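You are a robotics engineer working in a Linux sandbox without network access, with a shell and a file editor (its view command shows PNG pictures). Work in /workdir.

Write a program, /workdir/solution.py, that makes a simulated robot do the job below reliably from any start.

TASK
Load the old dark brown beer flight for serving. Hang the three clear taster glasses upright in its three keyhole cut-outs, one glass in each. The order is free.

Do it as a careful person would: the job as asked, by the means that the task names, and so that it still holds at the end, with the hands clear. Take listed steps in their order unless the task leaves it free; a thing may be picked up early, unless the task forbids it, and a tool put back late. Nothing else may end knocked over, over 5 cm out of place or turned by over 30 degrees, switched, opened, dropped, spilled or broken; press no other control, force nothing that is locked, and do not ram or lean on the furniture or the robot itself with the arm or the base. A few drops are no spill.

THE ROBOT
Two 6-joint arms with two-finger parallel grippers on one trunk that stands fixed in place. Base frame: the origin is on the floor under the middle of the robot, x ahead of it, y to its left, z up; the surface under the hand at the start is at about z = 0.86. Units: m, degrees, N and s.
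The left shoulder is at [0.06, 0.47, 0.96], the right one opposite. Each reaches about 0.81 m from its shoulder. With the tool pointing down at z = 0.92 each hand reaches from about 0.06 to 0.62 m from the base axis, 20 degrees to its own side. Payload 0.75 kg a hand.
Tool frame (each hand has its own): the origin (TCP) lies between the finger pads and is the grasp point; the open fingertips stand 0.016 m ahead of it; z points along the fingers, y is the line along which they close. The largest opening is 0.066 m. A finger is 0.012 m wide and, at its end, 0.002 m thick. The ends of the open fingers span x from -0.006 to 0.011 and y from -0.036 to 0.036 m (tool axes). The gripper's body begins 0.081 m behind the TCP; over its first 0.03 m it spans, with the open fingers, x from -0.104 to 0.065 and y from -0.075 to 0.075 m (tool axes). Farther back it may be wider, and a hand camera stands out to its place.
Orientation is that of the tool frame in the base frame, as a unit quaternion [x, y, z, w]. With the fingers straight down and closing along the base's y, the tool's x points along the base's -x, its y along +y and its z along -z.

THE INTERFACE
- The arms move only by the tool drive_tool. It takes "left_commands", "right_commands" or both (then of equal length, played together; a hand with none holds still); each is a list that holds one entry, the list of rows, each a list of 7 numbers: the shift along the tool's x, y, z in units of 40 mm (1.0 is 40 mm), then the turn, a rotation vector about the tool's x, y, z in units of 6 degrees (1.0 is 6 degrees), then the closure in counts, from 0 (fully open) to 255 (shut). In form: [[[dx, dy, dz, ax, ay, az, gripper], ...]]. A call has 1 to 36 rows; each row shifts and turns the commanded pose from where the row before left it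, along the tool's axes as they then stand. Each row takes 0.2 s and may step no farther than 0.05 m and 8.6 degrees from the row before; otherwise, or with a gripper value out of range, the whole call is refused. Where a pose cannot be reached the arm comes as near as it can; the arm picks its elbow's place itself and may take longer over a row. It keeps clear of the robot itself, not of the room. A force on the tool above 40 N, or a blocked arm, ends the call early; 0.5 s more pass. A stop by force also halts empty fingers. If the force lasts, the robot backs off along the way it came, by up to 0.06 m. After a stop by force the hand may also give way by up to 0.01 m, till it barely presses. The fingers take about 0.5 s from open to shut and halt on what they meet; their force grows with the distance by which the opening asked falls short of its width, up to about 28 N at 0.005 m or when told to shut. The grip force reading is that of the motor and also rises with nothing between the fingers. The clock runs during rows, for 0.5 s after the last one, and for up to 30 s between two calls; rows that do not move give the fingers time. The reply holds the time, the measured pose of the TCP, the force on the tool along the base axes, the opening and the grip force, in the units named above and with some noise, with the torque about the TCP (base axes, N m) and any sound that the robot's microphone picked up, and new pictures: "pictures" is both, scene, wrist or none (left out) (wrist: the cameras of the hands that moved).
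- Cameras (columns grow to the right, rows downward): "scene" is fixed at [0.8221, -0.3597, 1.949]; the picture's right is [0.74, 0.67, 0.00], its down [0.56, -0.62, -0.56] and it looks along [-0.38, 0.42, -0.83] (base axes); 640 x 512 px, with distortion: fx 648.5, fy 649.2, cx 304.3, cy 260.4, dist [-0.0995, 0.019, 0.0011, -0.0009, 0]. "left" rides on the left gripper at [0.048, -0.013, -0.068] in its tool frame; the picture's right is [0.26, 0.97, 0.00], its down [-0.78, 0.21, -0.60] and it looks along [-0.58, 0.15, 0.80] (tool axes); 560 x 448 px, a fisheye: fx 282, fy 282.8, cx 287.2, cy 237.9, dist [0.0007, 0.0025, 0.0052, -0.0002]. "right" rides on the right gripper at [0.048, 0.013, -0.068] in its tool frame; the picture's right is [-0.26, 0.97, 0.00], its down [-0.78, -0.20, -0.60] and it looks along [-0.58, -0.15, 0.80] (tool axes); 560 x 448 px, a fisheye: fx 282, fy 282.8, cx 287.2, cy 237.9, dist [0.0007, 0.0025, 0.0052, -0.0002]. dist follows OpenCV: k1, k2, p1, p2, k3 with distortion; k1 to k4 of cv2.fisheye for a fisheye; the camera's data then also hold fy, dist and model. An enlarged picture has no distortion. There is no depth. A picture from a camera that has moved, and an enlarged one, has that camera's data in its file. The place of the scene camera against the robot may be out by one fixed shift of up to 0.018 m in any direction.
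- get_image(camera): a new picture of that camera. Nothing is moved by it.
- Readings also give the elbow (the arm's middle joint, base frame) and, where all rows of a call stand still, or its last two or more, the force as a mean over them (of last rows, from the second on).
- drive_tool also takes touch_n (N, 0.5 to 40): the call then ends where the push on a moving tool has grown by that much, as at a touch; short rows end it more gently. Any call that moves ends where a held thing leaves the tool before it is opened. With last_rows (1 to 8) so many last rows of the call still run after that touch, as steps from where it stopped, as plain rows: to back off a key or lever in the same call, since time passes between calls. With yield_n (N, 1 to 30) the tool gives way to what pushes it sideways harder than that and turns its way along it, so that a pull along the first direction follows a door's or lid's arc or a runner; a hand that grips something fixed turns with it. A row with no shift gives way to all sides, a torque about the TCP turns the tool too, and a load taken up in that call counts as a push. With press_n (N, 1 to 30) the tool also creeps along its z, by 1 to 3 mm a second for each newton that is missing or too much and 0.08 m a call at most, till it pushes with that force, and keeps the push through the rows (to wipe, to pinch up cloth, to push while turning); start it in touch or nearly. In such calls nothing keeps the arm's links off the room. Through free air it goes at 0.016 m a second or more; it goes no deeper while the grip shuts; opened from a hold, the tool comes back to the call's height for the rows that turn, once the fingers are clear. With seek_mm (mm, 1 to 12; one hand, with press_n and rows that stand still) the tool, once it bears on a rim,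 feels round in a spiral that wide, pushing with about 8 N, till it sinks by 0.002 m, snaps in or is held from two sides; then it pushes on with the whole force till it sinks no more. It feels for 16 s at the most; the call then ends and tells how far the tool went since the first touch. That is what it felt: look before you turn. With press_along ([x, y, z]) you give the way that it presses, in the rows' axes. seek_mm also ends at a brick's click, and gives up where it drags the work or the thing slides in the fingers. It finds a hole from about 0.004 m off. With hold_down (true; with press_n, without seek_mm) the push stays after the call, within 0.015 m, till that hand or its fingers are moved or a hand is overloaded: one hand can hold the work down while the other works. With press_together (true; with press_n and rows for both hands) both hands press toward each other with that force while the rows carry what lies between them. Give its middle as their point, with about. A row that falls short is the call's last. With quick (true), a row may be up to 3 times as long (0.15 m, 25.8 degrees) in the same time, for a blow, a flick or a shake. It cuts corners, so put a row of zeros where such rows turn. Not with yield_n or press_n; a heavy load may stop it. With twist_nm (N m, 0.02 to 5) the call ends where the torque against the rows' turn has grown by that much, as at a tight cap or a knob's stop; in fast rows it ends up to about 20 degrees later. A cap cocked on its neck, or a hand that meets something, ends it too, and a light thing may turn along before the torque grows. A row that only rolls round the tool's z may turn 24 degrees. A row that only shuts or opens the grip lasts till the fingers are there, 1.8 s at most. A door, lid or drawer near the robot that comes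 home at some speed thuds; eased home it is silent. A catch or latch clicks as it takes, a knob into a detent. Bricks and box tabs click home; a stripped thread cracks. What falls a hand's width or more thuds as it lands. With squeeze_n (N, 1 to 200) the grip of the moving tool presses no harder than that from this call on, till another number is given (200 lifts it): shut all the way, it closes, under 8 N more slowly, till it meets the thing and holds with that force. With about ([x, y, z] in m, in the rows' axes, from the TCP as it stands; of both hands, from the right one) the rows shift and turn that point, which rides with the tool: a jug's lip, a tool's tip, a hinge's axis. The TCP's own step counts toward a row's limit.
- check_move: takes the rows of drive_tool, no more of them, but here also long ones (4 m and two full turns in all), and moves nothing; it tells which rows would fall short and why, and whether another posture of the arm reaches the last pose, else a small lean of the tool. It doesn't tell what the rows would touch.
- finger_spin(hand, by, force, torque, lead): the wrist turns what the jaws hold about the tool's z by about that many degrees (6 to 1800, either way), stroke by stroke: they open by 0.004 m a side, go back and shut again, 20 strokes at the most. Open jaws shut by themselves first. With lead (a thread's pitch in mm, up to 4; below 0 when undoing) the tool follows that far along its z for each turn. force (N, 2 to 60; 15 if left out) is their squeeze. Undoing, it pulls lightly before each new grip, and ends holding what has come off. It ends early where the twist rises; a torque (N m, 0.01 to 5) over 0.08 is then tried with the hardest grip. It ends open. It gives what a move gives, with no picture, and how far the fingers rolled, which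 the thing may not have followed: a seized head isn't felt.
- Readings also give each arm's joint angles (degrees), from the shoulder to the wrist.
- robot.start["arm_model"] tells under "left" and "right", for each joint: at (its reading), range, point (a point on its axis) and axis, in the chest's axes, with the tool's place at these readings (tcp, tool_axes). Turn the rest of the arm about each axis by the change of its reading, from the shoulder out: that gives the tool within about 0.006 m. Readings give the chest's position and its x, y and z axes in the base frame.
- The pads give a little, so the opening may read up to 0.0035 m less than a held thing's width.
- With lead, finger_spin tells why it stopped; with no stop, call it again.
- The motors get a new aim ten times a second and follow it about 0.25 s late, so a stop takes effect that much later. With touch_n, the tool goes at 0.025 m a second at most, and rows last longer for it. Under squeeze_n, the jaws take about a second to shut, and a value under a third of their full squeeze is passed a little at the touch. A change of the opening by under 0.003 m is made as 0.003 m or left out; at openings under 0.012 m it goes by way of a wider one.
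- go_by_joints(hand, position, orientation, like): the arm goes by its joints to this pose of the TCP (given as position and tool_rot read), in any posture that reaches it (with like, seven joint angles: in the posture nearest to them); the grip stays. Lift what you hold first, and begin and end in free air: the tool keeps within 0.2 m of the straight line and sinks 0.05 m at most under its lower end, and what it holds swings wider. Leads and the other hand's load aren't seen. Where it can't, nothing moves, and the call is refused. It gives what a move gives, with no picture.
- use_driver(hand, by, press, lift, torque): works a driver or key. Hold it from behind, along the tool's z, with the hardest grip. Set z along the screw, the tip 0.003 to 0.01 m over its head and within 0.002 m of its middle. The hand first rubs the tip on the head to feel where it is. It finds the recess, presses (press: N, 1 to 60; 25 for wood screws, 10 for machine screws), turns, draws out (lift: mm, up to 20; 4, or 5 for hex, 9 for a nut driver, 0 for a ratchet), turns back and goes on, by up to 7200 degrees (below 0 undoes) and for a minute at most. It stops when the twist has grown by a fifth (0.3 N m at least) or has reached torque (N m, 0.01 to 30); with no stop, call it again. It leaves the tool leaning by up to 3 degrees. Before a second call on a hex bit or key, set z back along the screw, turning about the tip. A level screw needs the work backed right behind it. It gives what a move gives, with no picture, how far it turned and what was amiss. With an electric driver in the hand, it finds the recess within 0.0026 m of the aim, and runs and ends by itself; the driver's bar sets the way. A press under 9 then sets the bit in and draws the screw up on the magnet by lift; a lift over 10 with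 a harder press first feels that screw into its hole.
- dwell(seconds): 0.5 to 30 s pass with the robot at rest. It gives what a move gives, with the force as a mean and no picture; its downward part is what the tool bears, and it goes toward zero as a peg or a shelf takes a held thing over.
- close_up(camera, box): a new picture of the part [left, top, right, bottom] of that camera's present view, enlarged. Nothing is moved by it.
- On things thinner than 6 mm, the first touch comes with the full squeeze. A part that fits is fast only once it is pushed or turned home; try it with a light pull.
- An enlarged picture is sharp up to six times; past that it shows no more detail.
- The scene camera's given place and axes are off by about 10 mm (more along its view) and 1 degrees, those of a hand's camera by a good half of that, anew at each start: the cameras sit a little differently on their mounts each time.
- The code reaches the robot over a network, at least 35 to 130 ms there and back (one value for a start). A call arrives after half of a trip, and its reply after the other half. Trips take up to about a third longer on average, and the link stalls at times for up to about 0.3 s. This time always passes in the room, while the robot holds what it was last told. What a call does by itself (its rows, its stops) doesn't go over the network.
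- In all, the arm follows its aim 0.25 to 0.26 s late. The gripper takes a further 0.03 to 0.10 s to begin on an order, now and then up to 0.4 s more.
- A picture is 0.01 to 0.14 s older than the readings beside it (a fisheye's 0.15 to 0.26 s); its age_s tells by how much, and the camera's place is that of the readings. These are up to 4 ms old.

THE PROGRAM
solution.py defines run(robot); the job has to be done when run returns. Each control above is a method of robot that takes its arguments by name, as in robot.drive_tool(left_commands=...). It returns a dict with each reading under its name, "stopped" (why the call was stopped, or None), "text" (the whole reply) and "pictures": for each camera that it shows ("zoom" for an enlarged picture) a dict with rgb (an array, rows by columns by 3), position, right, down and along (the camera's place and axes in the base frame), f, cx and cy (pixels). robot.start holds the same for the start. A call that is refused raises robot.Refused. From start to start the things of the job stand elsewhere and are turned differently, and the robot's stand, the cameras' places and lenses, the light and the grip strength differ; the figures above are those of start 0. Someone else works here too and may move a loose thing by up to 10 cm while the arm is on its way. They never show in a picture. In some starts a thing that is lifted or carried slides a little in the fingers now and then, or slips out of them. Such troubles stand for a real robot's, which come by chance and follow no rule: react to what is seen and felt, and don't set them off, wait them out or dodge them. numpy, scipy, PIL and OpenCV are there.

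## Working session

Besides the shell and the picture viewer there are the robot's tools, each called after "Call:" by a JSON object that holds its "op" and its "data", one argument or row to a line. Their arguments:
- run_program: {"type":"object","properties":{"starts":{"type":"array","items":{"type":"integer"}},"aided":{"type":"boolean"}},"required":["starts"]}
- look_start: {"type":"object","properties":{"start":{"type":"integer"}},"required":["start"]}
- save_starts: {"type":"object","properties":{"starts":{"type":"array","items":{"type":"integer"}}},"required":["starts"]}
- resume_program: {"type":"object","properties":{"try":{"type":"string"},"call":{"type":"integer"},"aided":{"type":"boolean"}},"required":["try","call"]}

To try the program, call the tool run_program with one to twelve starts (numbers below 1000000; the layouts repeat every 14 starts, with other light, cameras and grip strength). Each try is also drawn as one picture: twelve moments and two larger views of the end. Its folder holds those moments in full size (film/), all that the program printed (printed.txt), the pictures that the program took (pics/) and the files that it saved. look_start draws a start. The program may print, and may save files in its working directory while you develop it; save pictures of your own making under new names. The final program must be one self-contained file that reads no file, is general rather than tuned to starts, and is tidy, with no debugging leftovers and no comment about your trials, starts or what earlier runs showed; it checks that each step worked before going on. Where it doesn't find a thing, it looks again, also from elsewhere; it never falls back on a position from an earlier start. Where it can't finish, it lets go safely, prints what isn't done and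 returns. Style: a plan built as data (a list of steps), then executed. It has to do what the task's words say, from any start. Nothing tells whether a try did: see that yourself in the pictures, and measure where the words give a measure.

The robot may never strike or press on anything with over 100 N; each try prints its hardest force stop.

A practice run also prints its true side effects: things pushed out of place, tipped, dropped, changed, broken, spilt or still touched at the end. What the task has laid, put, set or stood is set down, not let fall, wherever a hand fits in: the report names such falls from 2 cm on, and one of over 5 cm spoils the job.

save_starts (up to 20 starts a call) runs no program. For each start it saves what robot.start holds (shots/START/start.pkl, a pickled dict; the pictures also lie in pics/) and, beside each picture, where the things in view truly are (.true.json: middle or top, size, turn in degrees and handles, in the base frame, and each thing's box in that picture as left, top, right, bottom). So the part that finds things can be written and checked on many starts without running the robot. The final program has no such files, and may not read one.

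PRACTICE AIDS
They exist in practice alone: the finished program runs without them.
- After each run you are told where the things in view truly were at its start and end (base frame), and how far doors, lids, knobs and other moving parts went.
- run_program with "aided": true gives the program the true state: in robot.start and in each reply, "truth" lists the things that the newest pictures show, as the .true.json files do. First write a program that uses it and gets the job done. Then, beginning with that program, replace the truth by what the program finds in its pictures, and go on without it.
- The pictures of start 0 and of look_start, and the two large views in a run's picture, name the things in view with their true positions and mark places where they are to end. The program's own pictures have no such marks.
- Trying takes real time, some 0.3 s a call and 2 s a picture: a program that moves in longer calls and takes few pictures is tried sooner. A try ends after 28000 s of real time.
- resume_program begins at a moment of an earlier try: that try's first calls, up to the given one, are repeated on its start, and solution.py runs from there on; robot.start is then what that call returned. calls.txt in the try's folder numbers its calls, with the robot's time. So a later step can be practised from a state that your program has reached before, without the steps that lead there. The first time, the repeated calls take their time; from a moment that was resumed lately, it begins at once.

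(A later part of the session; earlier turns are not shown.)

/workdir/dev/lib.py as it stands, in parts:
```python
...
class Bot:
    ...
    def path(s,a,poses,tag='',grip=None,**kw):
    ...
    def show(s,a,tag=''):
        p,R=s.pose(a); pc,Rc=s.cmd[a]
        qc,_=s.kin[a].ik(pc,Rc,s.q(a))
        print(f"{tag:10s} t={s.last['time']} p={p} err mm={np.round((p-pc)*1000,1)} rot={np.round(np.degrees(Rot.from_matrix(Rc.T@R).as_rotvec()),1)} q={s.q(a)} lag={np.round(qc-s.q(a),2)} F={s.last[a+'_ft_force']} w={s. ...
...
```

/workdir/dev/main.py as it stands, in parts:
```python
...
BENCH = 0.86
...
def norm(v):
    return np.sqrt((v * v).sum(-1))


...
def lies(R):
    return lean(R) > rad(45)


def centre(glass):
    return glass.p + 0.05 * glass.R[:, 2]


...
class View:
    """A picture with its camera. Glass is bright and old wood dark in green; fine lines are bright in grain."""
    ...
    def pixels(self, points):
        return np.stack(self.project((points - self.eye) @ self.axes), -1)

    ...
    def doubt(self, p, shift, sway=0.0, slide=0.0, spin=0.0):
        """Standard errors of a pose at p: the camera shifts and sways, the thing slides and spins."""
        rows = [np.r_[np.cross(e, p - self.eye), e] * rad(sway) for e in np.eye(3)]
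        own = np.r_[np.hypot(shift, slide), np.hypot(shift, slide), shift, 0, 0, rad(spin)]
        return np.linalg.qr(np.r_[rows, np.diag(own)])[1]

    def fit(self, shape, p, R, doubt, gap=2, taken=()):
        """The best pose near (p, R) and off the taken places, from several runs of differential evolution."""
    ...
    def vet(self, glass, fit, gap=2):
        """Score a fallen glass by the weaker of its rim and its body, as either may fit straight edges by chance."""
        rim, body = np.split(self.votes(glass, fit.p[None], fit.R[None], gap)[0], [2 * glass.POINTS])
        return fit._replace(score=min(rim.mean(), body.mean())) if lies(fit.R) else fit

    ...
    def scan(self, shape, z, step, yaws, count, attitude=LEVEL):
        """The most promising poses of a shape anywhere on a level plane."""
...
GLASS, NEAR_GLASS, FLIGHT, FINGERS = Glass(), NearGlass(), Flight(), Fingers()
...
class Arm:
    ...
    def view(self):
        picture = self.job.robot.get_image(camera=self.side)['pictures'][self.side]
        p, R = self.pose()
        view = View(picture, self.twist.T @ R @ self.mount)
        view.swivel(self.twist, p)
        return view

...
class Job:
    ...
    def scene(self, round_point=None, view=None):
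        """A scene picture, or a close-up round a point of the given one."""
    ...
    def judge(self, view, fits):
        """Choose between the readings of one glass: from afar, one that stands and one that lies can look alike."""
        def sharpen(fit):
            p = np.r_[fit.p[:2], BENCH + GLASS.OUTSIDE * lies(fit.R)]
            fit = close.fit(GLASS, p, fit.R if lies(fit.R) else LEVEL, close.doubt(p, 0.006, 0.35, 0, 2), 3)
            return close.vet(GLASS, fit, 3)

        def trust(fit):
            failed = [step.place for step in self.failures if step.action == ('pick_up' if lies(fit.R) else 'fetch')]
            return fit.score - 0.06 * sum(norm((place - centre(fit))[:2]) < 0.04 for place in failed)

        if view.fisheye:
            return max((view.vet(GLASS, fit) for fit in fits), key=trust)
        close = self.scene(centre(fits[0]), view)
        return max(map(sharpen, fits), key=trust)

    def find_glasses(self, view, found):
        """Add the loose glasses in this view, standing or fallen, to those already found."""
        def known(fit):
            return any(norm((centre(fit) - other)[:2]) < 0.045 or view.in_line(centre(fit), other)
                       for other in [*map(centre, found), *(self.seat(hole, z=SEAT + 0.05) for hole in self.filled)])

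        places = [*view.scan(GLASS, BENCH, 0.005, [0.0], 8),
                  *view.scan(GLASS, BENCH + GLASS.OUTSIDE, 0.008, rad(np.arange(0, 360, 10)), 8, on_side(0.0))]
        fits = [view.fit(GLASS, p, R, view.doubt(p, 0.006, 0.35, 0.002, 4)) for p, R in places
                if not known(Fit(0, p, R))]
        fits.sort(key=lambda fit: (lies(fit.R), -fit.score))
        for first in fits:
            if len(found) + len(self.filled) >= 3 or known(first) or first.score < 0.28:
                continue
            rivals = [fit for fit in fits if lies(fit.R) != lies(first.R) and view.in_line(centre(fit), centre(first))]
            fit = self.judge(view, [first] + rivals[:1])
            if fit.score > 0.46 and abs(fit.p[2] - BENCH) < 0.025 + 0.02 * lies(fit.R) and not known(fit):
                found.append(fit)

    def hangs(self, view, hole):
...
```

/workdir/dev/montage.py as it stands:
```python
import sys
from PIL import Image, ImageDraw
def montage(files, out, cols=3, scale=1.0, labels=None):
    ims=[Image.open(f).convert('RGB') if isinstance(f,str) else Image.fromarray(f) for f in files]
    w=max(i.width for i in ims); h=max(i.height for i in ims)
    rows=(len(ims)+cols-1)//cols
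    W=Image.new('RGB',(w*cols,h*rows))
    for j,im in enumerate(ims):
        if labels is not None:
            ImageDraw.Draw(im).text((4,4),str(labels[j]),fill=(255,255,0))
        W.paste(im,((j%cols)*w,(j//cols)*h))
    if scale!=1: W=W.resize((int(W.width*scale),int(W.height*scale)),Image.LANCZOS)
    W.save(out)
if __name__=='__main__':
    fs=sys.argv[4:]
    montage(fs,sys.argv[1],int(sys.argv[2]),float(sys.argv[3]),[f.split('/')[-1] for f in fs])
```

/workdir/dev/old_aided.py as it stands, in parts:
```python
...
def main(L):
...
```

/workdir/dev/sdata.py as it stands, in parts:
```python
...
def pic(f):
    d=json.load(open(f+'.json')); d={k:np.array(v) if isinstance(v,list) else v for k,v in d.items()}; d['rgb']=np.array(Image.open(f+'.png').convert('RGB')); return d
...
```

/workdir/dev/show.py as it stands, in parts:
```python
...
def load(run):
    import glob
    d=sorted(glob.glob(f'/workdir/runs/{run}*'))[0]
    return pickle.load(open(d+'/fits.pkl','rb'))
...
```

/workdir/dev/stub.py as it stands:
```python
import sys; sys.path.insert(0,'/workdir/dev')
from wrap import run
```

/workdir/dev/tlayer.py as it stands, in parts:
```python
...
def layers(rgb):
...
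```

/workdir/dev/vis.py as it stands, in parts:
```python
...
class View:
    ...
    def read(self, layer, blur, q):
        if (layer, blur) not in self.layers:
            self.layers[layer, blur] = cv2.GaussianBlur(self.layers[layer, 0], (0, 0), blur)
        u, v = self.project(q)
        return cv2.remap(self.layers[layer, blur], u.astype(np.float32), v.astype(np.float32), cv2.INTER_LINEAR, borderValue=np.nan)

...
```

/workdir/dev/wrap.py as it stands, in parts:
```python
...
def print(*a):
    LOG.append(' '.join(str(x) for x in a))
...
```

View /tmp/m.png

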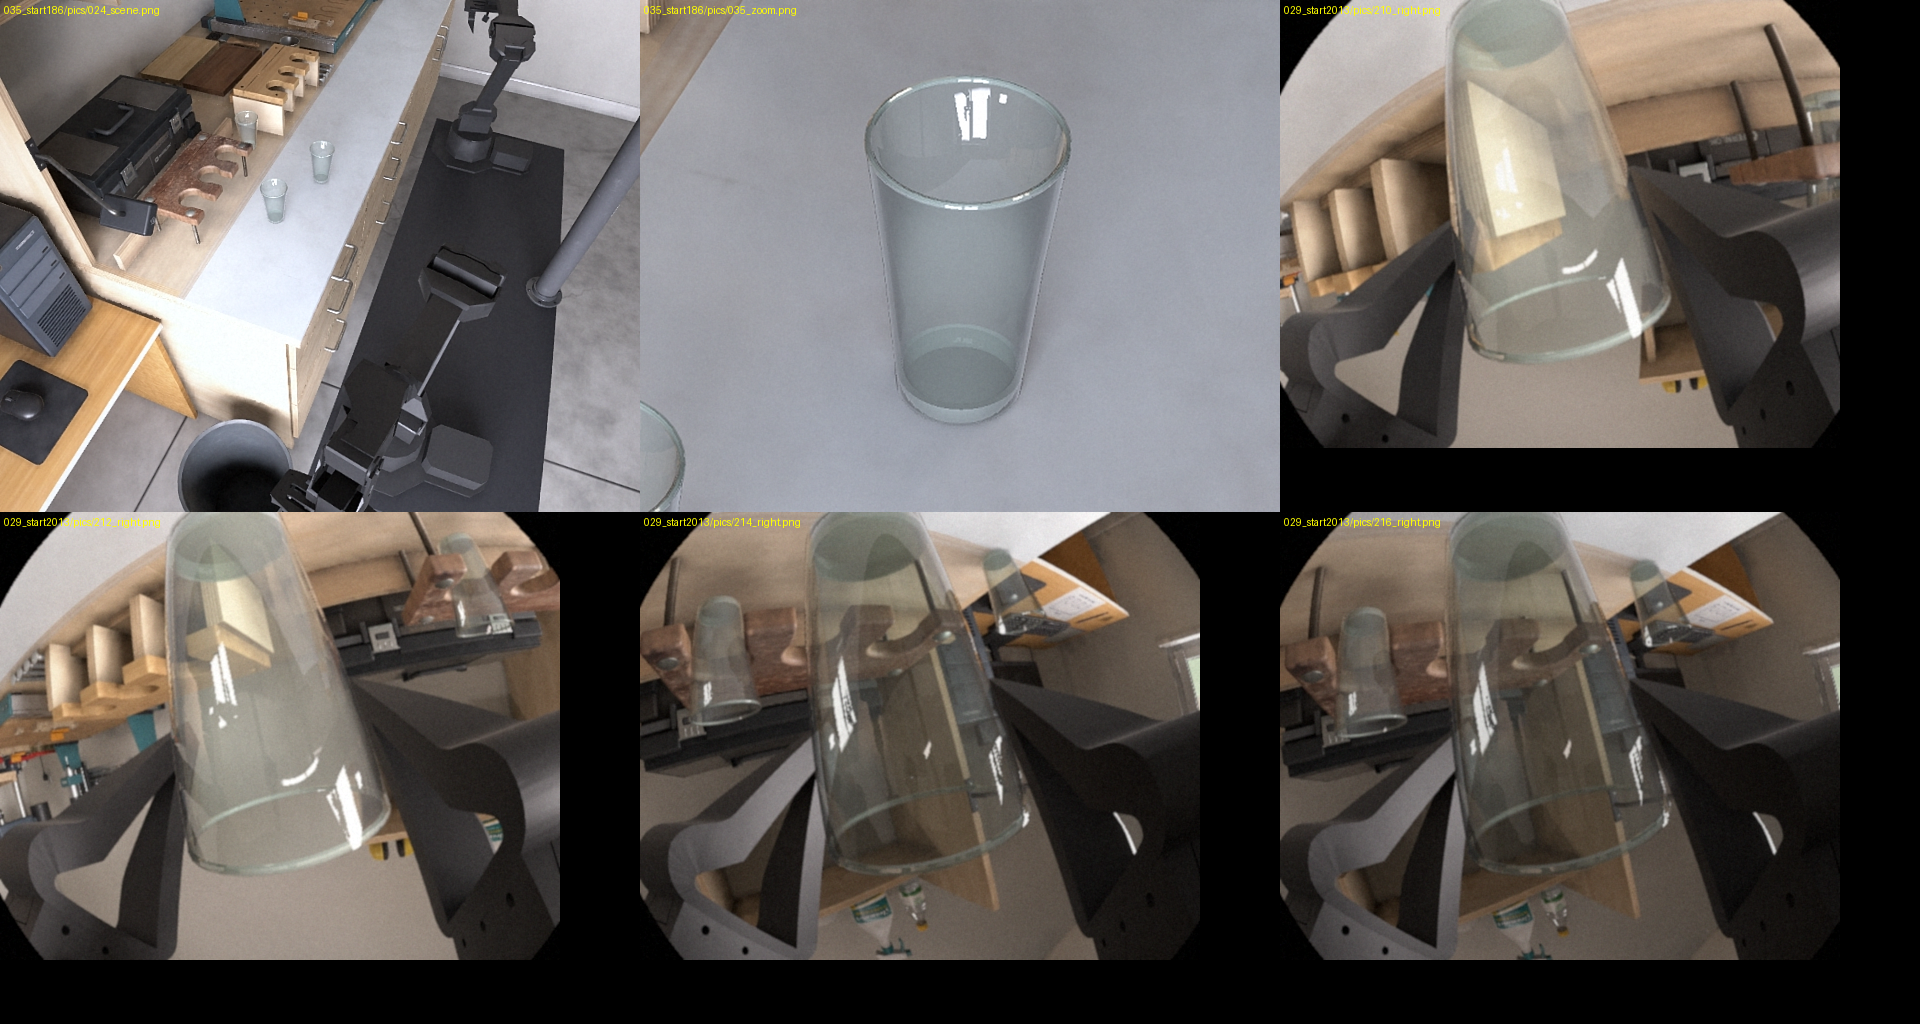

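```bash
cd /workdir && cat > dev/trank.py <<'E'
import sys; sys.path.insert(0,'/workdir/dev')
from sdata import *
import sdata, main as M
def one(d):
    v=M.View(pic(d['f']),d['shift']); P=[p for p,R in v.scan(M.GLASS,M.BENCH,0.005,[0.0],40)]
    return [next((k for k,p in enumerate(P) if M.norm(p-g)<0.03),99) for g in d['G']]
if __name__=='__main__':
    from multiprocessing import Pool
    D=pickle.load(open('/tmp/sdata.pkl','rb'))
    for d in glob.glob('runs/035_*'):
        n=int(d.split('start')[1]); e=[x for x in D if x['n']==n][0]; D.append(dict(e,f=d+'/pics/024_scene'))
    R=Pool(2).map(one,D)
    print(np.bincount(np.minimum(np.ravel(R),12)))
    for d,r in zip(D,R):
        if max(r)>4: print(d['f'],r,d['G'][int(np.argmax(r))][:2])
E
python dev/trank.py
```

```text
[186 186 172   2   1   1   1   1   1   1   0   0   6]
shots/129/pics/000_scene [1, 39, 0] [ 0.346 -0.038]
shots/130/pics/000_scene [1, 0, 99] [ 0.673 -0.205]
shots/133/pics/000_scene [99, 1, 0] [0.44 0.32]
shots/137/pics/000_scene [9, 0, 1] [0.536 0.385]
shots/161/pics/000_scene [0, 1, 7] [ 0.526 -0.172]
shots/172/pics/000_scene [1, 0, 99] [ 0.673 -0.205]
shots/186/pics/000_scene [0, 1, 5] [ 0.673 -0.205]
runs/028_start2006/pics/007_scene [1, 0, 6] [ 0.673 -0.205]
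runs/035_start186/pics/024_scene [0, 1, 99] [ 0.673 -0.205]
runs/035_start161/pics/024_scene [1, 0, 8] [ 0.526 -0.172]
runs/035_start172/pics/024_scene [1, 0, 22] [ 0.673 -0.205]
```

```bash
cd /workdir && cat > dev/vfar.py <<'E'
import sys; sys.path.insert(0,'/workdir/dev')
from sdata import *
import main as M, show
from montage import montage
D={d['n']:d for d in pickle.load(open('/tmp/sdata.pkl','rb'))}; top=[];bot=[];lab=[]
for f,n,k in (('shots/130/pics/000_scene',130,2),('runs/035_start172/pics/024_scene',172,2),('runs/035_start186/pics/024_scene',186,2),('runs/028_start2006/pics/007_scene',2006,2),('runs/035_start161/pics/024_scene',161,2)):
    d=D[n]; v=M.View(pic(f),d['shift']); g=d['G'][k]; fit=v.fit(M.GLASS,g,M.LEVEL,v.doubt(g,0.003,0.2)); u=v.pixels(g+[0,0,0.05]).astype(int)
    G=cv2.GaussianBlur(v.layers['green'],(0,0),0.8); G=np.uint8(np.clip(128+(G-np.median(G))*2000,0,255))[...,None].repeat(3,2)
    crop=lambda a:cv2.resize(cv2.getRectSubPix(a,(100,100),tuple(map(float,u))),None,fx=3.6,fy=3.6,interpolation=cv2.INTER_CUBIC)
    top.append(crop(v.picture['rgb'])); bot.append(crop(G)); lab.append(f'{n} {fit.score:.2f}')
montage(top+bot,'/tmp/m.png',5,1.0,lab+lab)
E
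python dev/vfar.py
```

```text
(no output)
```

View /tmp/m.png

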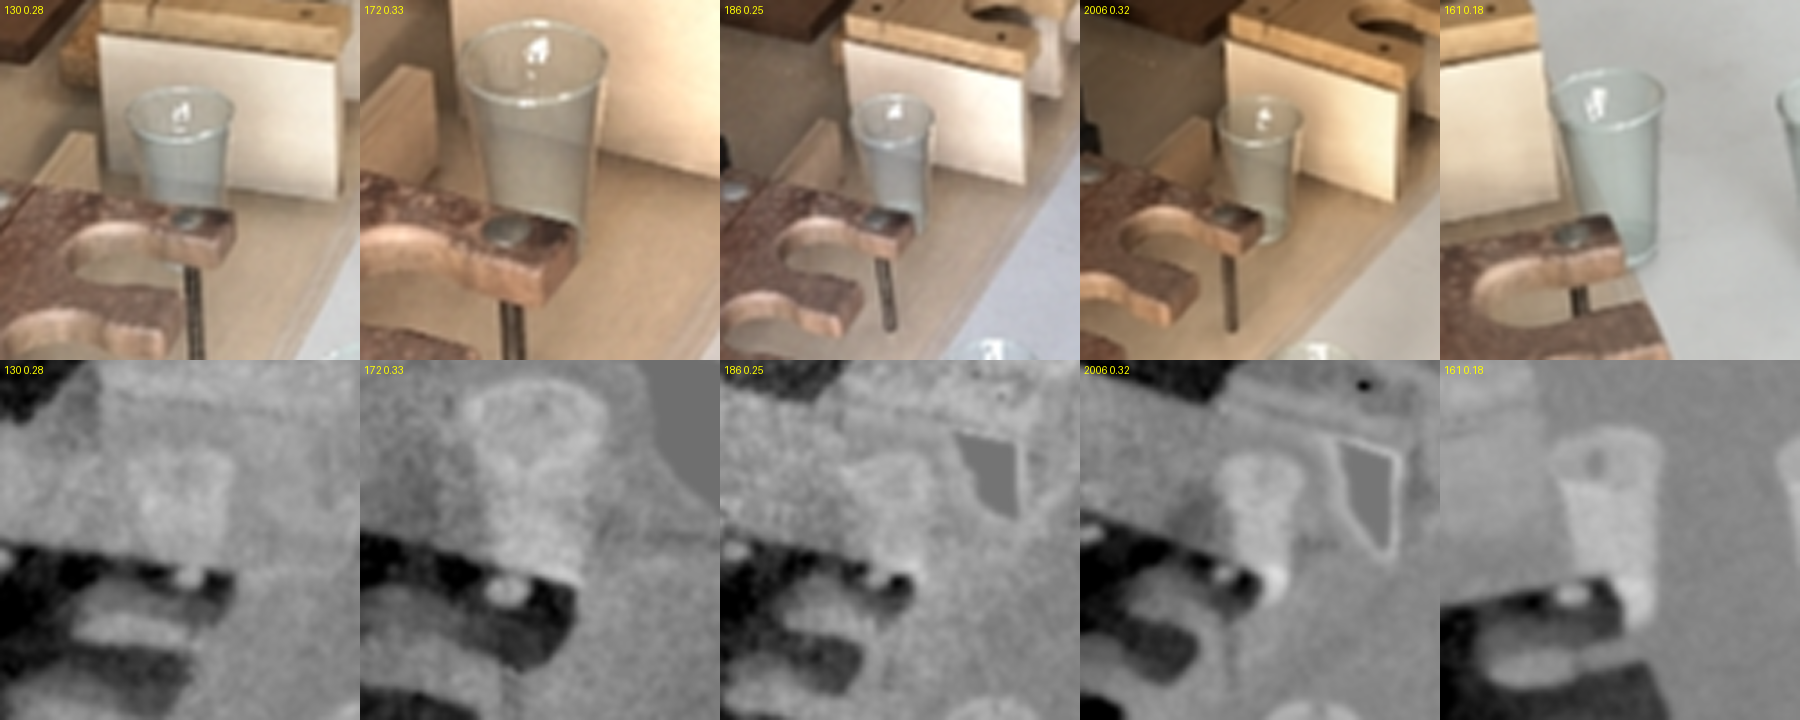

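```bash
cd /workdir && cat > dev/thand.py <<'E'
import sys; sys.path.insert(0,'/workdir/dev')
from sdata import *
import main as M, show
np.set_printoptions(precision=2,suppress=True,linewidth=200)
def one(d):
    out=[]; seen=set()
    for f in pickle.load(open(d,'rb')):
        if f['shape']!='Glass' or f['picture'].get('model')!='fisheye' or f['n'] in seen: continue
        seen.add(f['n']); v=show.view(f); T=[t for t in f['truth'] if t['name']=='taster glass' and t['tilt']<10 and t['centre'][2]<0.92]
        P=[p for p,R in v.scan(M.GLASS,M.BENCH,0.005,[0.0],8)]; fits=[v.fit(M.GLASS,p,M.LEVEL,v.doubt(p,0.006,0.35,0.002,4)) for p in P]
        for t in T:
            c=np.array(t['centre']); m=[g for g in fits if M.norm((M.centre(g)-c)[:2])<0.05]
            out.append((d[5:-9],f['n'],c[:2],v.pixels(c).round(),round(M.norm(c-v.eye),2),round(float(max([g.score for g in m] or [0])),2)))
    return out
from multiprocessing import Pool
for r in sum(Pool(2).map(one,sorted(glob.glob('runs/0*/fits.pkl'))[-45:],1),[])[:40]: print(*r)
E
timeout 560 python dev/thand.py
```

```text
018_start30 43 [0.42 0.3 ] [284. 116.] 0.26 0.54
018_start30 43 [ 0.4  -0.22] [-56.  79.] 0.57 0.0
018_start30 48 [0.42 0.3 ] [415. 233.] 0.4 0.58
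018_start30 48 [ 0.4  -0.22] [ 50. 149.] 0.44 0.59
018_start30 53 [0.42 0.3 ] [651.  79.] 0.65 0.0
018_start30 53 [ 0.4  -0.22] [374.  62.] 0.27 0.61
018_start30 58 [0.42 0.3 ] [568. 136.] 0.5 0.0
018_start30 58 [ 0.4  -0.22] [213. 197.] 0.35 0.58
018_start30 120 [0.42 0.3 ] [280. 116.] 0.26 0.56
018_start30 125 [0.42 0.3 ] [410. 230.] 0.4 0.62
018_start30 129 [0.42 0.3 ] [653.  81.] 0.65 0.0
018_start30 134 [0.42 0.3 ] [554. 155.] 0.51 0.29
026_start36 43 [0.36 0.18] [169.  20.] 0.27 0.58
026_start36 43 [0.34 0.08] [67. -3.] 0.32 0.0
026_start36 48 [0.36 0.18] [350. 183.] 0.32 0.71
026_start36 48 [0.34 0.08] [260. 139.] 0.29 0.62
026_start36 53 [0.36 0.18] [627.  48.] 0.54 0.0
026_start36 53 [0.34 0.08] [592.  19.] 0.44 0.0
026_start36 58 [0.36 0.18] [511. 122.] 0.4 0.67
026_start36 58 [0.34 0.08] [444. 109.] 0.33 0.75
026_start36 129 [0.34 0.08] [71.  1.] 0.32 0.3
026_start36 134 [0.34 0.08] [258. 132.] 0.29 0.65
026_start36 139 [0.34 0.08] [590.  20.] 0.44 0.0
026_start36 144 [0.34 0.08] [442. 102.] 0.33 0.75
```

```bash
cd /workdir && python - <<'E'
s=open('dev/main.py').read()
a="""            if fit.score > 0.46 and abs(fit.p[2] - BENCH) < 0.025 + 0.02 * lies(fit.R) and not known(fit):
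                found.append(fit)
"""
b="""            need, leeway = (0.52, 0.045) if lies(fit.R) else (0.46, 0.025)
            if fit.score > need and abs(fit.p[2] - BENCH) < leeway and not known(fit):
                found.append(fit)
"""
assert a in s; s=s.replace(a,b)
a="""        if view.fisheye:
            return max((view.vet(GLASS, fit) for fit in fits), key=trust)
        close = self.scene(centre(fits[0]), view)
        return max(map(sharpen, fits), key=trust)
"""
assert a in s
open('dev/main.py','w').write(s)
E
cp dev/main.py dev/main_v12.py; cp dev/stub.py solution.py; ls dev/KNOCK
```

```text
ls: cannot access 'dev/KNOCK': No such file or directory
```

Call:
{"op": "run_program", "data": {
  "starts": [2021,196,153,117,130,172,186,161],
  "aided": true
}}

```text
start 2021: the program ran to its end; ended at 450 s after 210 calls; force stops 0; side effects: none; picture: runs/036_start2021/film.png
truly, at the start (base frame, m): taster glass middle [0.508, 0.336, 0.913], turned -26.0 degrees; taster glass middle [0.415, 0.034, 0.913], turned 57.0 degrees; taster glass middle [0.416, -0.205, 0.913], turned 69.0 degrees; old beer flight third keyhole top [0.601, 0.01, 0.906], turned -90.0 degrees; small-headed carriage bolt middle [0.575, -0.033, 0.917], turned -90.0 degrees; work light button middle [0.51, 0.418, 1.153], slid to -0.0 (shut 0.0, open 0.002); old beer flight middle [0.633, 0.1, 0.959], turned -90.0 degrees; top tool drawer middle [0.452, 0.069, 0.713], slid to 0.0 (shut 0.0, open 0.36)
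truly, at the end (base frame, m): taster glass middle [0.602, 0.19, 0.961], turned 81.0 degrees; old beer flight first keyhole top [0.603, 0.19, 0.906], turned -90.0 degrees; taster glass middle [0.602, 0.1, 0.963], turned -37.0 degrees; old beer flight second keyhole top [0.602, 0.1, 0.906], turned -90.0 degrees; taster glass middle [0.602, 0.01, 0.963], turned 14.0 degrees; old beer flight third keyhole top [0.602, 0.01, 0.906], turned -90.0 degrees
truly, parts that move: work light button slides from 0 (shut) to 2 (open) mm: -0 at the start, -0 to -0 on the way, -0 at the end; top tool drawer slides from 0 (shut) to 360 (open) mm: 0 at the start, 0 to 0 on the way, 0 at the end; top supply drawer slides from 0 (shut) to 360 (open) mm: 0 at the start, 0 to 0 on the way, 0 at the end; first toolbox latch turns from 0 (shut) to 80 (open) degrees: -0 at the start, -0 to -0 on the way, -0 at the end; computer power button slides from 0 (shut) to 2 (open) mm: -0 at the start, -0 to -0 on the way, -0 at the end; second toolbox latch turns from 0 (shut) to 80 (open) degrees: -0 at the start, -0 to -0 on the way, -0 at the end; toolbox handle turns from 0 (shut) to 90 (open) degrees: -0 at the start, -0 to -0 on the way, -0 at the end; toolbox lid turns from 0 (shut) to 100 (open) degrees: -0 at the start, -0 to -0 on the way, -0 at the end
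#210 Done: a glass hangs in each of the three keyholes.

start 196: the program ran to its end; ended at 432 s after 201 calls; force stops 0; side effects: none; picture: runs/036_start196/film.png
truly, at the start (base frame, m): taster glass middle [0.443, 0.336, 0.913], turned 38.0 degrees; old beer flight first keyhole top [0.602, 0.19, 0.906], turned -90.0 degrees; taster glass middle [0.394, 0.067, 0.913], turned 132.0 degrees; old beer flight second keyhole top [0.602, 0.1, 0.906], turned -90.0 degrees; taster glass middle [0.457, -0.13, 0.913], turned -159.0 degrees; old beer flight third keyhole top [0.601, 0.01, 0.906], turned -90.0 degrees; grimy carriage bolt middle [0.577, 0.234, 0.917], turned -90.0 degrees; small-headed carriage bolt middle [0.575, -0.033, 0.917], turned -90.0 degrees; old beer flight middle [0.633, 0.1, 0.959], turned -90.0 degrees; grimy carriage bolt middle [0.693, 0.233, 0.917], turned -90.0 degrees; top tool drawer middle [0.452, 0.069, 0.713], slid to 0.0 (shut 0.0, open 0.36); grimy carriage bolt middle [0.691, -0.025, 0.917], turned -90.0 degrees
truly, at the end (base frame, m): taster glass middle [0.6, 0.19, 0.963], turned 35.0 degrees; old beer flight first keyhole top [0.602, 0.19, 0.906], turned -90.0 degrees; taster glass middle [0.601, 0.099, 0.96], turned 156.0 degrees; old beer flight second keyhole top [0.601, 0.099, 0.906], turned -90.0 degrees; taster glass middle [0.599, 0.01, 0.964], turned -160.0 degrees; old beer flight third keyhole top [0.601, 0.009, 0.906], turned -90.0 degrees
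truly, parts that move: top tool drawer slides from 0 (shut) to 360 (open) mm: 0 at the start, 0 to 0 on the way, 0 at the end; top supply drawer slides from 0 (shut) to 360 (open) mm: 0 at the start, 0 to 0 on the way, 0 at the end; first toolbox latch turns from 0 (shut) to 80 (open) degrees: -0 at the start, -0 to -0 on the way, -0 at the end; middle tool drawer slides from 0 (shut) to 360 (open) mm: 0 at the start, 0 to 0 on the way, 0 at the end; second toolbox latch turns from 0 (shut) to 80 (open) degrees: -0 at the start, -0 to -0 on the way, -0 at the end; toolbox handle turns from 0 (shut) to 90 (open) degrees: -0 at the start, -0 to -0 on the way, -0 at the end; toolbox lid turns from 0 (shut) to 100 (open) degrees: -0 at the start, -0 to -0 on the way, -0 at the end; work light button slides from 0 (shut) to 2 (open) mm: -0 at the start, -0 to -0 on the way, -0 at the end
#201 Done: a glass hangs in each of the three keyholes.

start 153: the program ran to its end; ended at 442 s after 206 calls; force stops 0; side effects: none; picture: runs/036_start153/film.png
truly, at the start (base frame, m): taster glass middle [0.325, 0.212, 0.913], turned 118.0 degrees; old beer flight first keyhole top [0.602, 0.19, 0.906], turned -90.0 degrees; taster glass middle [0.333, -0.087, 0.913], turned 167.0 degrees; old beer flight second keyhole top [0.602, 0.1, 0.906], turned -90.0 degrees; taster glass middle [0.505, -0.168, 0.913], turned 109.0 degrees; old beer flight third keyhole top [0.601, 0.01, 0.906], turned -90.0 degrees; grimy carriage bolt middle [0.577, 0.234, 0.917], turned -90.0 degrees; small-headed carriage bolt middle [0.575, -0.033, 0.917], turned -90.0 degrees; old beer flight middle [0.633, 0.1, 0.959], turned -90.0 degrees; top tool drawer middle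 [0.452, 0.069, 0.713], slid to 0.0 (shut 0.0, open 0.36); grimy carriage bolt middle [0.693, 0.233, 0.917], turned -90.0 degrees; grimy carriage bolt middle [0.691, -0.025, 0.917], turned -90.0 degrees
truly, at the end (base frame, m): taster glass middle [0.602, 0.19, 0.96], turned -157.0 degrees; old beer flight first keyhole top [0.602, 0.19, 0.906], turned -90.0 degrees; taster glass middle [0.601, 0.1, 0.963], turned 139.0 degrees; old beer flight second keyhole top [0.601, 0.1, 0.906], turned -90.0 degrees; taster glass middle [0.601, 0.01, 0.963], turned 115.0 degrees; old beer flight third keyhole top [0.601, 0.01, 0.906], turned -90.0 degrees
truly, parts that move: top tool drawer slides from 0 (shut) to 360 (open) mm: 0 at the start, 0 to 0 on the way, 0 at the end; top supply drawer slides from 0 (shut) to 360 (open) mm: 0 at the start, 0 to 0 on the way, 0 at the end; first toolbox latch turns from 0 (shut) to 80 (open) degrees: -0 at the start, -0 to -0 on the way, -0 at the end; second toolbox latch turns from 0 (shut) to 80 (open) degrees: -0 at the start, -0 to -0 on the way, -0 at the end; toolbox handle turns from 0 (shut) to 90 (open) degrees: -0 at the start, -0 to -0 on the way, -0 at the end; work light button slides from 0 (shut) to 2 (open) mm: -0 at the start, -0 to -0 on the way, -0 at the end
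#206 Done: a glass hangs in each of the three keyholes.

start 117: the program ran to its end; ended at 463 s after 205 calls; force stops 0; side effects: none; picture: runs/036_start117/film.png
truly, at the start (base frame, m): taster glass middle [0.508, 0.336, 0.913], turned -26.0 degrees; taster glass middle [0.415, 0.034, 0.913], turned 57.0 degrees; old beer flight second keyhole top [0.602, 0.1, 0.906], turned -90.0 degrees; taster glass middle [0.416, -0.205, 0.913], turned 69.0 degrees; old beer flight third keyhole top [0.601, 0.01, 0.906], turned -90.0 degrees; small-headed carriage bolt middle [0.575, -0.033, 0.917], turned -90.0 degrees; work light button middle [0.51, 0.418, 1.153], slid to -0.0 (shut 0.0, open 0.002); old beer flight middle [0.633, 0.1, 0.959], turned -90.0 degrees; top tool drawer middle [0.452, 0.069, 0.713], slid to 0.0 (shut 0.0, open 0.36); grimy carriage bolt middle [0.691, -0.025, 0.917], turned -90.0 degrees; grimy carriage bolt middle [0.577, 0.235, 0.917], turned -90.0 degrees
truly, at the end (base frame, m): taster glass middle [0.602, 0.19, 0.96], turned 81.0 degrees; old beer flight first keyhole top [0.602, 0.19, 0.906], turned -90.0 degrees; taster glass middle [0.602, 0.1, 0.963], turned -39.0 degrees; old beer flight second keyhole top [0.602, 0.1, 0.906], turned -90.0 degrees; taster glass middle [0.601, 0.01, 0.963], turned 35.0 degrees; old beer flight third keyhole top [0.601, 0.01, 0.906], turned -90.0 degrees
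truly, parts that move: work light button slides from 0 (shut) to 2 (open) mm: -0 at the start, -0 to -0 on the way, -0 at the end; top tool drawer slides from 0 (shut) to 360 (open) mm: 0 at the start, 0 to 0 on the way, 0 at the end; top supply drawer slides from 0 (shut) to 360 (open) mm: 0 at the start, 0 to 0 on the way, 0 at the end; first toolbox latch turns from 0 (shut) to 80 (open) degrees: -0 at the start, -0 to -0 on the way, -0 at the end; computer power button slides from 0 (shut) to 2 (open) mm: -0 at the start, -0 to -0 on the way, -0 at the end; second toolbox latch turns from 0 (shut) to 80 (open) degrees: -0 at the start, -0 to -0 on the way, -0 at the end; toolbox handle turns from 0 (shut) to 90 (open) degrees: -0 at the start, -0 to -0 on the way, -0 at the end; toolbox lid turns from 0 (shut) to 100 (open) degrees: -0 at the start, -0 to -0 on the way, -0 at the end
#205 Done: a glass hangs in each of the three keyholes.

start 130: the program ran to its end; ended at 753 s after 323 calls; force stops 0; side effects: none; picture: runs/036_start130/film.png
truly, at the start (base frame, m): taster glass middle [0.482, 0.034, 0.913], turned -177.0 degrees; taster glass middle [0.424, -0.151, 0.913], turned -141.0 degrees; old beer flight second keyhole top [0.652, 0.05, 0.906], turned -90.0 degrees; taster glass middle [0.673, -0.205, 0.913], turned -58.0 degrees; old beer flight third keyhole top [0.651, -0.04, 0.906], turned -90.0 degrees; small-headed carriage bolt middle [0.625, -0.083, 0.917], turned -90.0 degrees; work light button middle [0.56, 0.368, 1.153], slid to -0.0 (shut 0.0, open 0.002)
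truly, at the end (base frame, m): taster glass middle [0.652, 0.138, 0.96], turned -75.0 degrees; old beer flight first keyhole top [0.652, 0.138, 0.906], turned -90.0 degrees; taster glass middle [0.651, 0.047, 0.96], turned -154.0 degrees; old beer flight second keyhole top [0.652, 0.047, 0.906], turned -90.0 degrees; taster glass middle [0.651, -0.043, 0.96], turned -50.0 degrees; old beer flight third keyhole top [0.652, -0.043, 0.906], turned -90.0 degrees
truly, parts that move: work light button slides from 0 (shut) to 2 (open) mm: -0 at the start, -0 to -0 on the way, -0 at the end; top tool drawer slides from 0 (shut) to 360 (open) mm: 0 at the start, 0 to 0 on the way, 0 at the end; first toolbox latch turns from 0 (shut) to 80 (open) degrees: -0 at the start, -0 to -0 on the way, -0 at the end; middle tool drawer slides from 0 (shut) to 360 (open) mm: 0 at the start, 0 to 0 on the way, 0 at the end; second toolbox latch turns from 0 (shut) to 80 (open) degrees: -0 at the start, -0 to -0 on the way, -0 at the end; toolbox handle turns from 0 (shut) to 90 (open) degrees: -0 at the start, -0 to -0 on the way, -0 at the end; toolbox lid turns from 0 (shut) to 100 (open) degrees: -0 at the start, -0 to -0 on the way, -0 at the end
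#323 Done: a glass hangs in each of the three keyholes.

start 172: the program ran to its end; ended at 499 s after 235 calls; force stops 0; side effects: none; picture: runs/036_start172/film.png
truly, at the start (base frame, m): taster glass middle [0.482, 0.034, 0.913], turned -177.0 degrees; old beer flight first keyhole top [0.652, 0.14, 0.906], turned -90.0 degrees; taster glass middle [0.424, -0.151, 0.913], turned -141.0 degrees; old beer flight second keyhole top [0.652, 0.05, 0.906], turned -90.0 degrees; taster glass middle [0.673, -0.205, 0.913], turned -58.0 degrees; old beer flight third keyhole top [0.651, -0.04, 0.906], turned -90.0 degrees; small-headed carriage bolt middle [0.625, -0.083, 0.917], turned -90.0 degrees; work light button middle [0.56, 0.368, 1.153], slid to -0.0 (shut 0.0, open 0.002); grimy carriage bolt middle [0.627, 0.185, 0.917], turned -90.0 degrees; old beer flight middle [0.683, 0.05, 0.959], turned -90.0 degrees; top tool drawer middle [0.502, 0.019, 0.713], slid to 0.0 (shut 0.0, open 0.36)
truly, at the end (base frame, m): taster glass middle [0.653, 0.138, 0.959], turned -78.0 degrees; old beer flight first keyhole top [0.653, 0.138, 0.906], turned -90.0 degrees; taster glass middle [0.654, 0.048, 0.963], turned -119.0 degrees; old beer flight second keyhole top [0.654, 0.048, 0.906], turned -90.0 degrees; taster glass middle [0.653, -0.042, 0.96], turned -27.0 degrees; old beer flight third keyhole top [0.654, -0.042, 0.906], turned -90.0 degrees
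truly, parts that move: work light button slides from 0 (shut) to 2 (open) mm: -0 at the start, -0 to -0 on the way, -0 at the end; top tool drawer slides from 0 (shut) to 360 (open) mm: 0 at the start, 0 to 0 on the way, 0 at the end; first toolbox latch turns from 0 (shut) to 80 (open) degrees: -0 at the start, -0 to -0 on the way, -0 at the end; second toolbox latch turns from 0 (shut) to 80 (open) degrees: -0 at the start, -0 to -0 on the way, -0 at the end; middle tool drawer slides from 0 (shut) to 360 (open) mm: 0 at the start, 0 to 0 on the way, 0 at the end; toolbox handle turns from 0 (shut) to 90 (open) degrees: -0 at the start, -0 to -0 on the way, -0 at the end; toolbox lid turns from 0 (shut) to 100 (open) degrees: -0 at the start, -0 to -0 on the way, -0 at the end
#235 Done: a glass hangs in each of the three keyholes.

start 186: the program ran to its end; ended at 881 s after 360 calls; force stops 0; side effects: none; picture: runs/036_start186/film.png
truly, at the start (base frame, m): taster glass middle [0.482, 0.034, 0.913], turned -177.0 degrees; taster glass middle [0.424, -0.151, 0.913], turned -141.0 degrees; old beer flight second keyhole top [0.652, 0.05, 0.906], turned -90.0 degrees; taster glass middle [0.673, -0.205, 0.913], turned -58.0 degrees; old beer flight third keyhole top [0.651, -0.04, 0.906], turned -90.0 degrees; small-headed carriage bolt middle [0.625, -0.083, 0.917], turned -90.0 degrees; work light button middle [0.56, 0.368, 1.153], slid to -0.0 (shut 0.0, open 0.002)
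truly, at the end (base frame, m): taster glass middle [0.651, 0.14, 0.962], turned 97.0 degrees; old beer flight first keyhole top [0.652, 0.14, 0.906], turned -90.0 degrees; taster glass middle [0.651, 0.049, 0.963], turned -112.0 degrees; old beer flight second keyhole top [0.651, 0.049, 0.906], turned -90.0 degrees; taster glass middle [0.651, -0.04, 0.963], turned -140.0 degrees; old beer flight third keyhole top [0.651, -0.04, 0.906], turned -90.0 degrees
truly, parts that move: work light button slides from 0 (shut) to 2 (open) mm: -0 at the start, -0 to -0 on the way, -0 at the end; top tool drawer slides from 0 (shut) to 360 (open) mm: 0 at the start, 0 to 0 on the way, 0 at the end; first toolbox latch turns from 0 (shut) to 80 (open) degrees: -0 at the start, -0 to -0 on the way, -0 at the end; second toolbox latch turns from 0 (shut) to 80 (open) degrees: -0 at the start, -0 to -0 on the way, -0 at the end; middle tool drawer slides from 0 (shut) to 360 (open) mm: 0 at the start, 0 to 0 on the way, 0 at the end; toolbox handle turns from 0 (shut) to 90 (open) degrees: -0 at the start, -0 to -0 on the way, -0 at the end; toolbox lid turns from 0 (shut) to 100 (open) degrees: -0 at the start, -0 to -0 on the way, -0 at the end; top supply drawer slides from 0 (shut) to 360 (open) mm: 0 at the start, 0 to 0 on the way, 0 at the end
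#89 Looking again, because something has been moved.
#123 Looking again, because the glass is not where it was.
#360 Done: a glass hangs in each of the three keyholes.

start 161: the program ran to its end; ended at 591 s after 262 calls; force stops 0; side effects: none; picture: runs/036_start161/film.png
truly, at the start (base frame, m): taster glass middle [0.44, 0.32, 0.913], turned 103.0 degrees; old beer flight first keyhole top [0.602, 0.19, 0.906], turned -90.0 degrees; taster glass middle [0.405, -0.122, 0.913], turned -68.0 degrees; old beer flight second keyhole top [0.602, 0.1, 0.906], turned -90.0 degrees; taster glass middle [0.526, -0.172, 0.913], turned -44.0 degrees; old beer flight third keyhole top [0.601, 0.01, 0.906], turned -90.0 degrees; grimy carriage bolt middle [0.577, 0.235, 0.917], turned -90.0 degrees; small-headed carriage bolt middle [0.575, -0.033, 0.917], turned -90.0 degrees; old beer flight middle [0.633, 0.1, 0.959], turned -90.0 degrees; top tool drawer middle [0.452, 0.069, 0.713], slid to 0.0 (shut 0.0, open 0.36); grimy carriage bolt middle [0.693, 0.233, 0.917], turned -90.0 degrees; grimy carriage bolt middle [0.691, -0.025, 0.917], turned -90.0 degrees
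truly, at the end (base frame, m): taster glass middle [0.602, 0.19, 0.96], turned 101.0 degrees; old beer flight first keyhole top [0.603, 0.19, 0.906], turned -90.0 degrees; taster glass middle [0.603, 0.1, 0.963], turned -10.0 degrees; old beer flight second keyhole top [0.603, 0.1, 0.906], turned -90.0 degrees; taster glass middle [0.602, 0.01, 0.962], turned -57.0 degrees; old beer flight third keyhole top [0.603, 0.01, 0.906], turned -90.0 degrees
truly, parts that move: top tool drawer slides from 0 (shut) to 360 (open) mm: 0 at the start, 0 to 0 on the way, 0 at the end; top supply drawer slides from 0 (shut) to 360 (open) mm: 0 at the start, 0 to 0 on the way, 0 at the end; work light button slides from 0 (shut) to 2 (open) mm: -0 at the start, -0 to -0 on the way, -0 at the end; second toolbox latch turns from 0 (shut) to 80 (open) degrees: -0 at the start, -0 to -0 on the way, -0 at the end; first toolbox latch turns from 0 (shut) to 80 (open) degrees: -0 at the start, -0 to -0 on the way, -0 at the end; toolbox handle turns from 0 (shut) to 90 (open) degrees: -0 at the start, -0 to -0 on the way, -0 at the end; toolbox lid turns from 0 (shut) to 100 (open) degrees: -0 at the start, -0 to -0 on the way, -0 at the end
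#123 Looking again, because something has been moved.
#262 Done: a glass hangs in each of the three keyholes.
```

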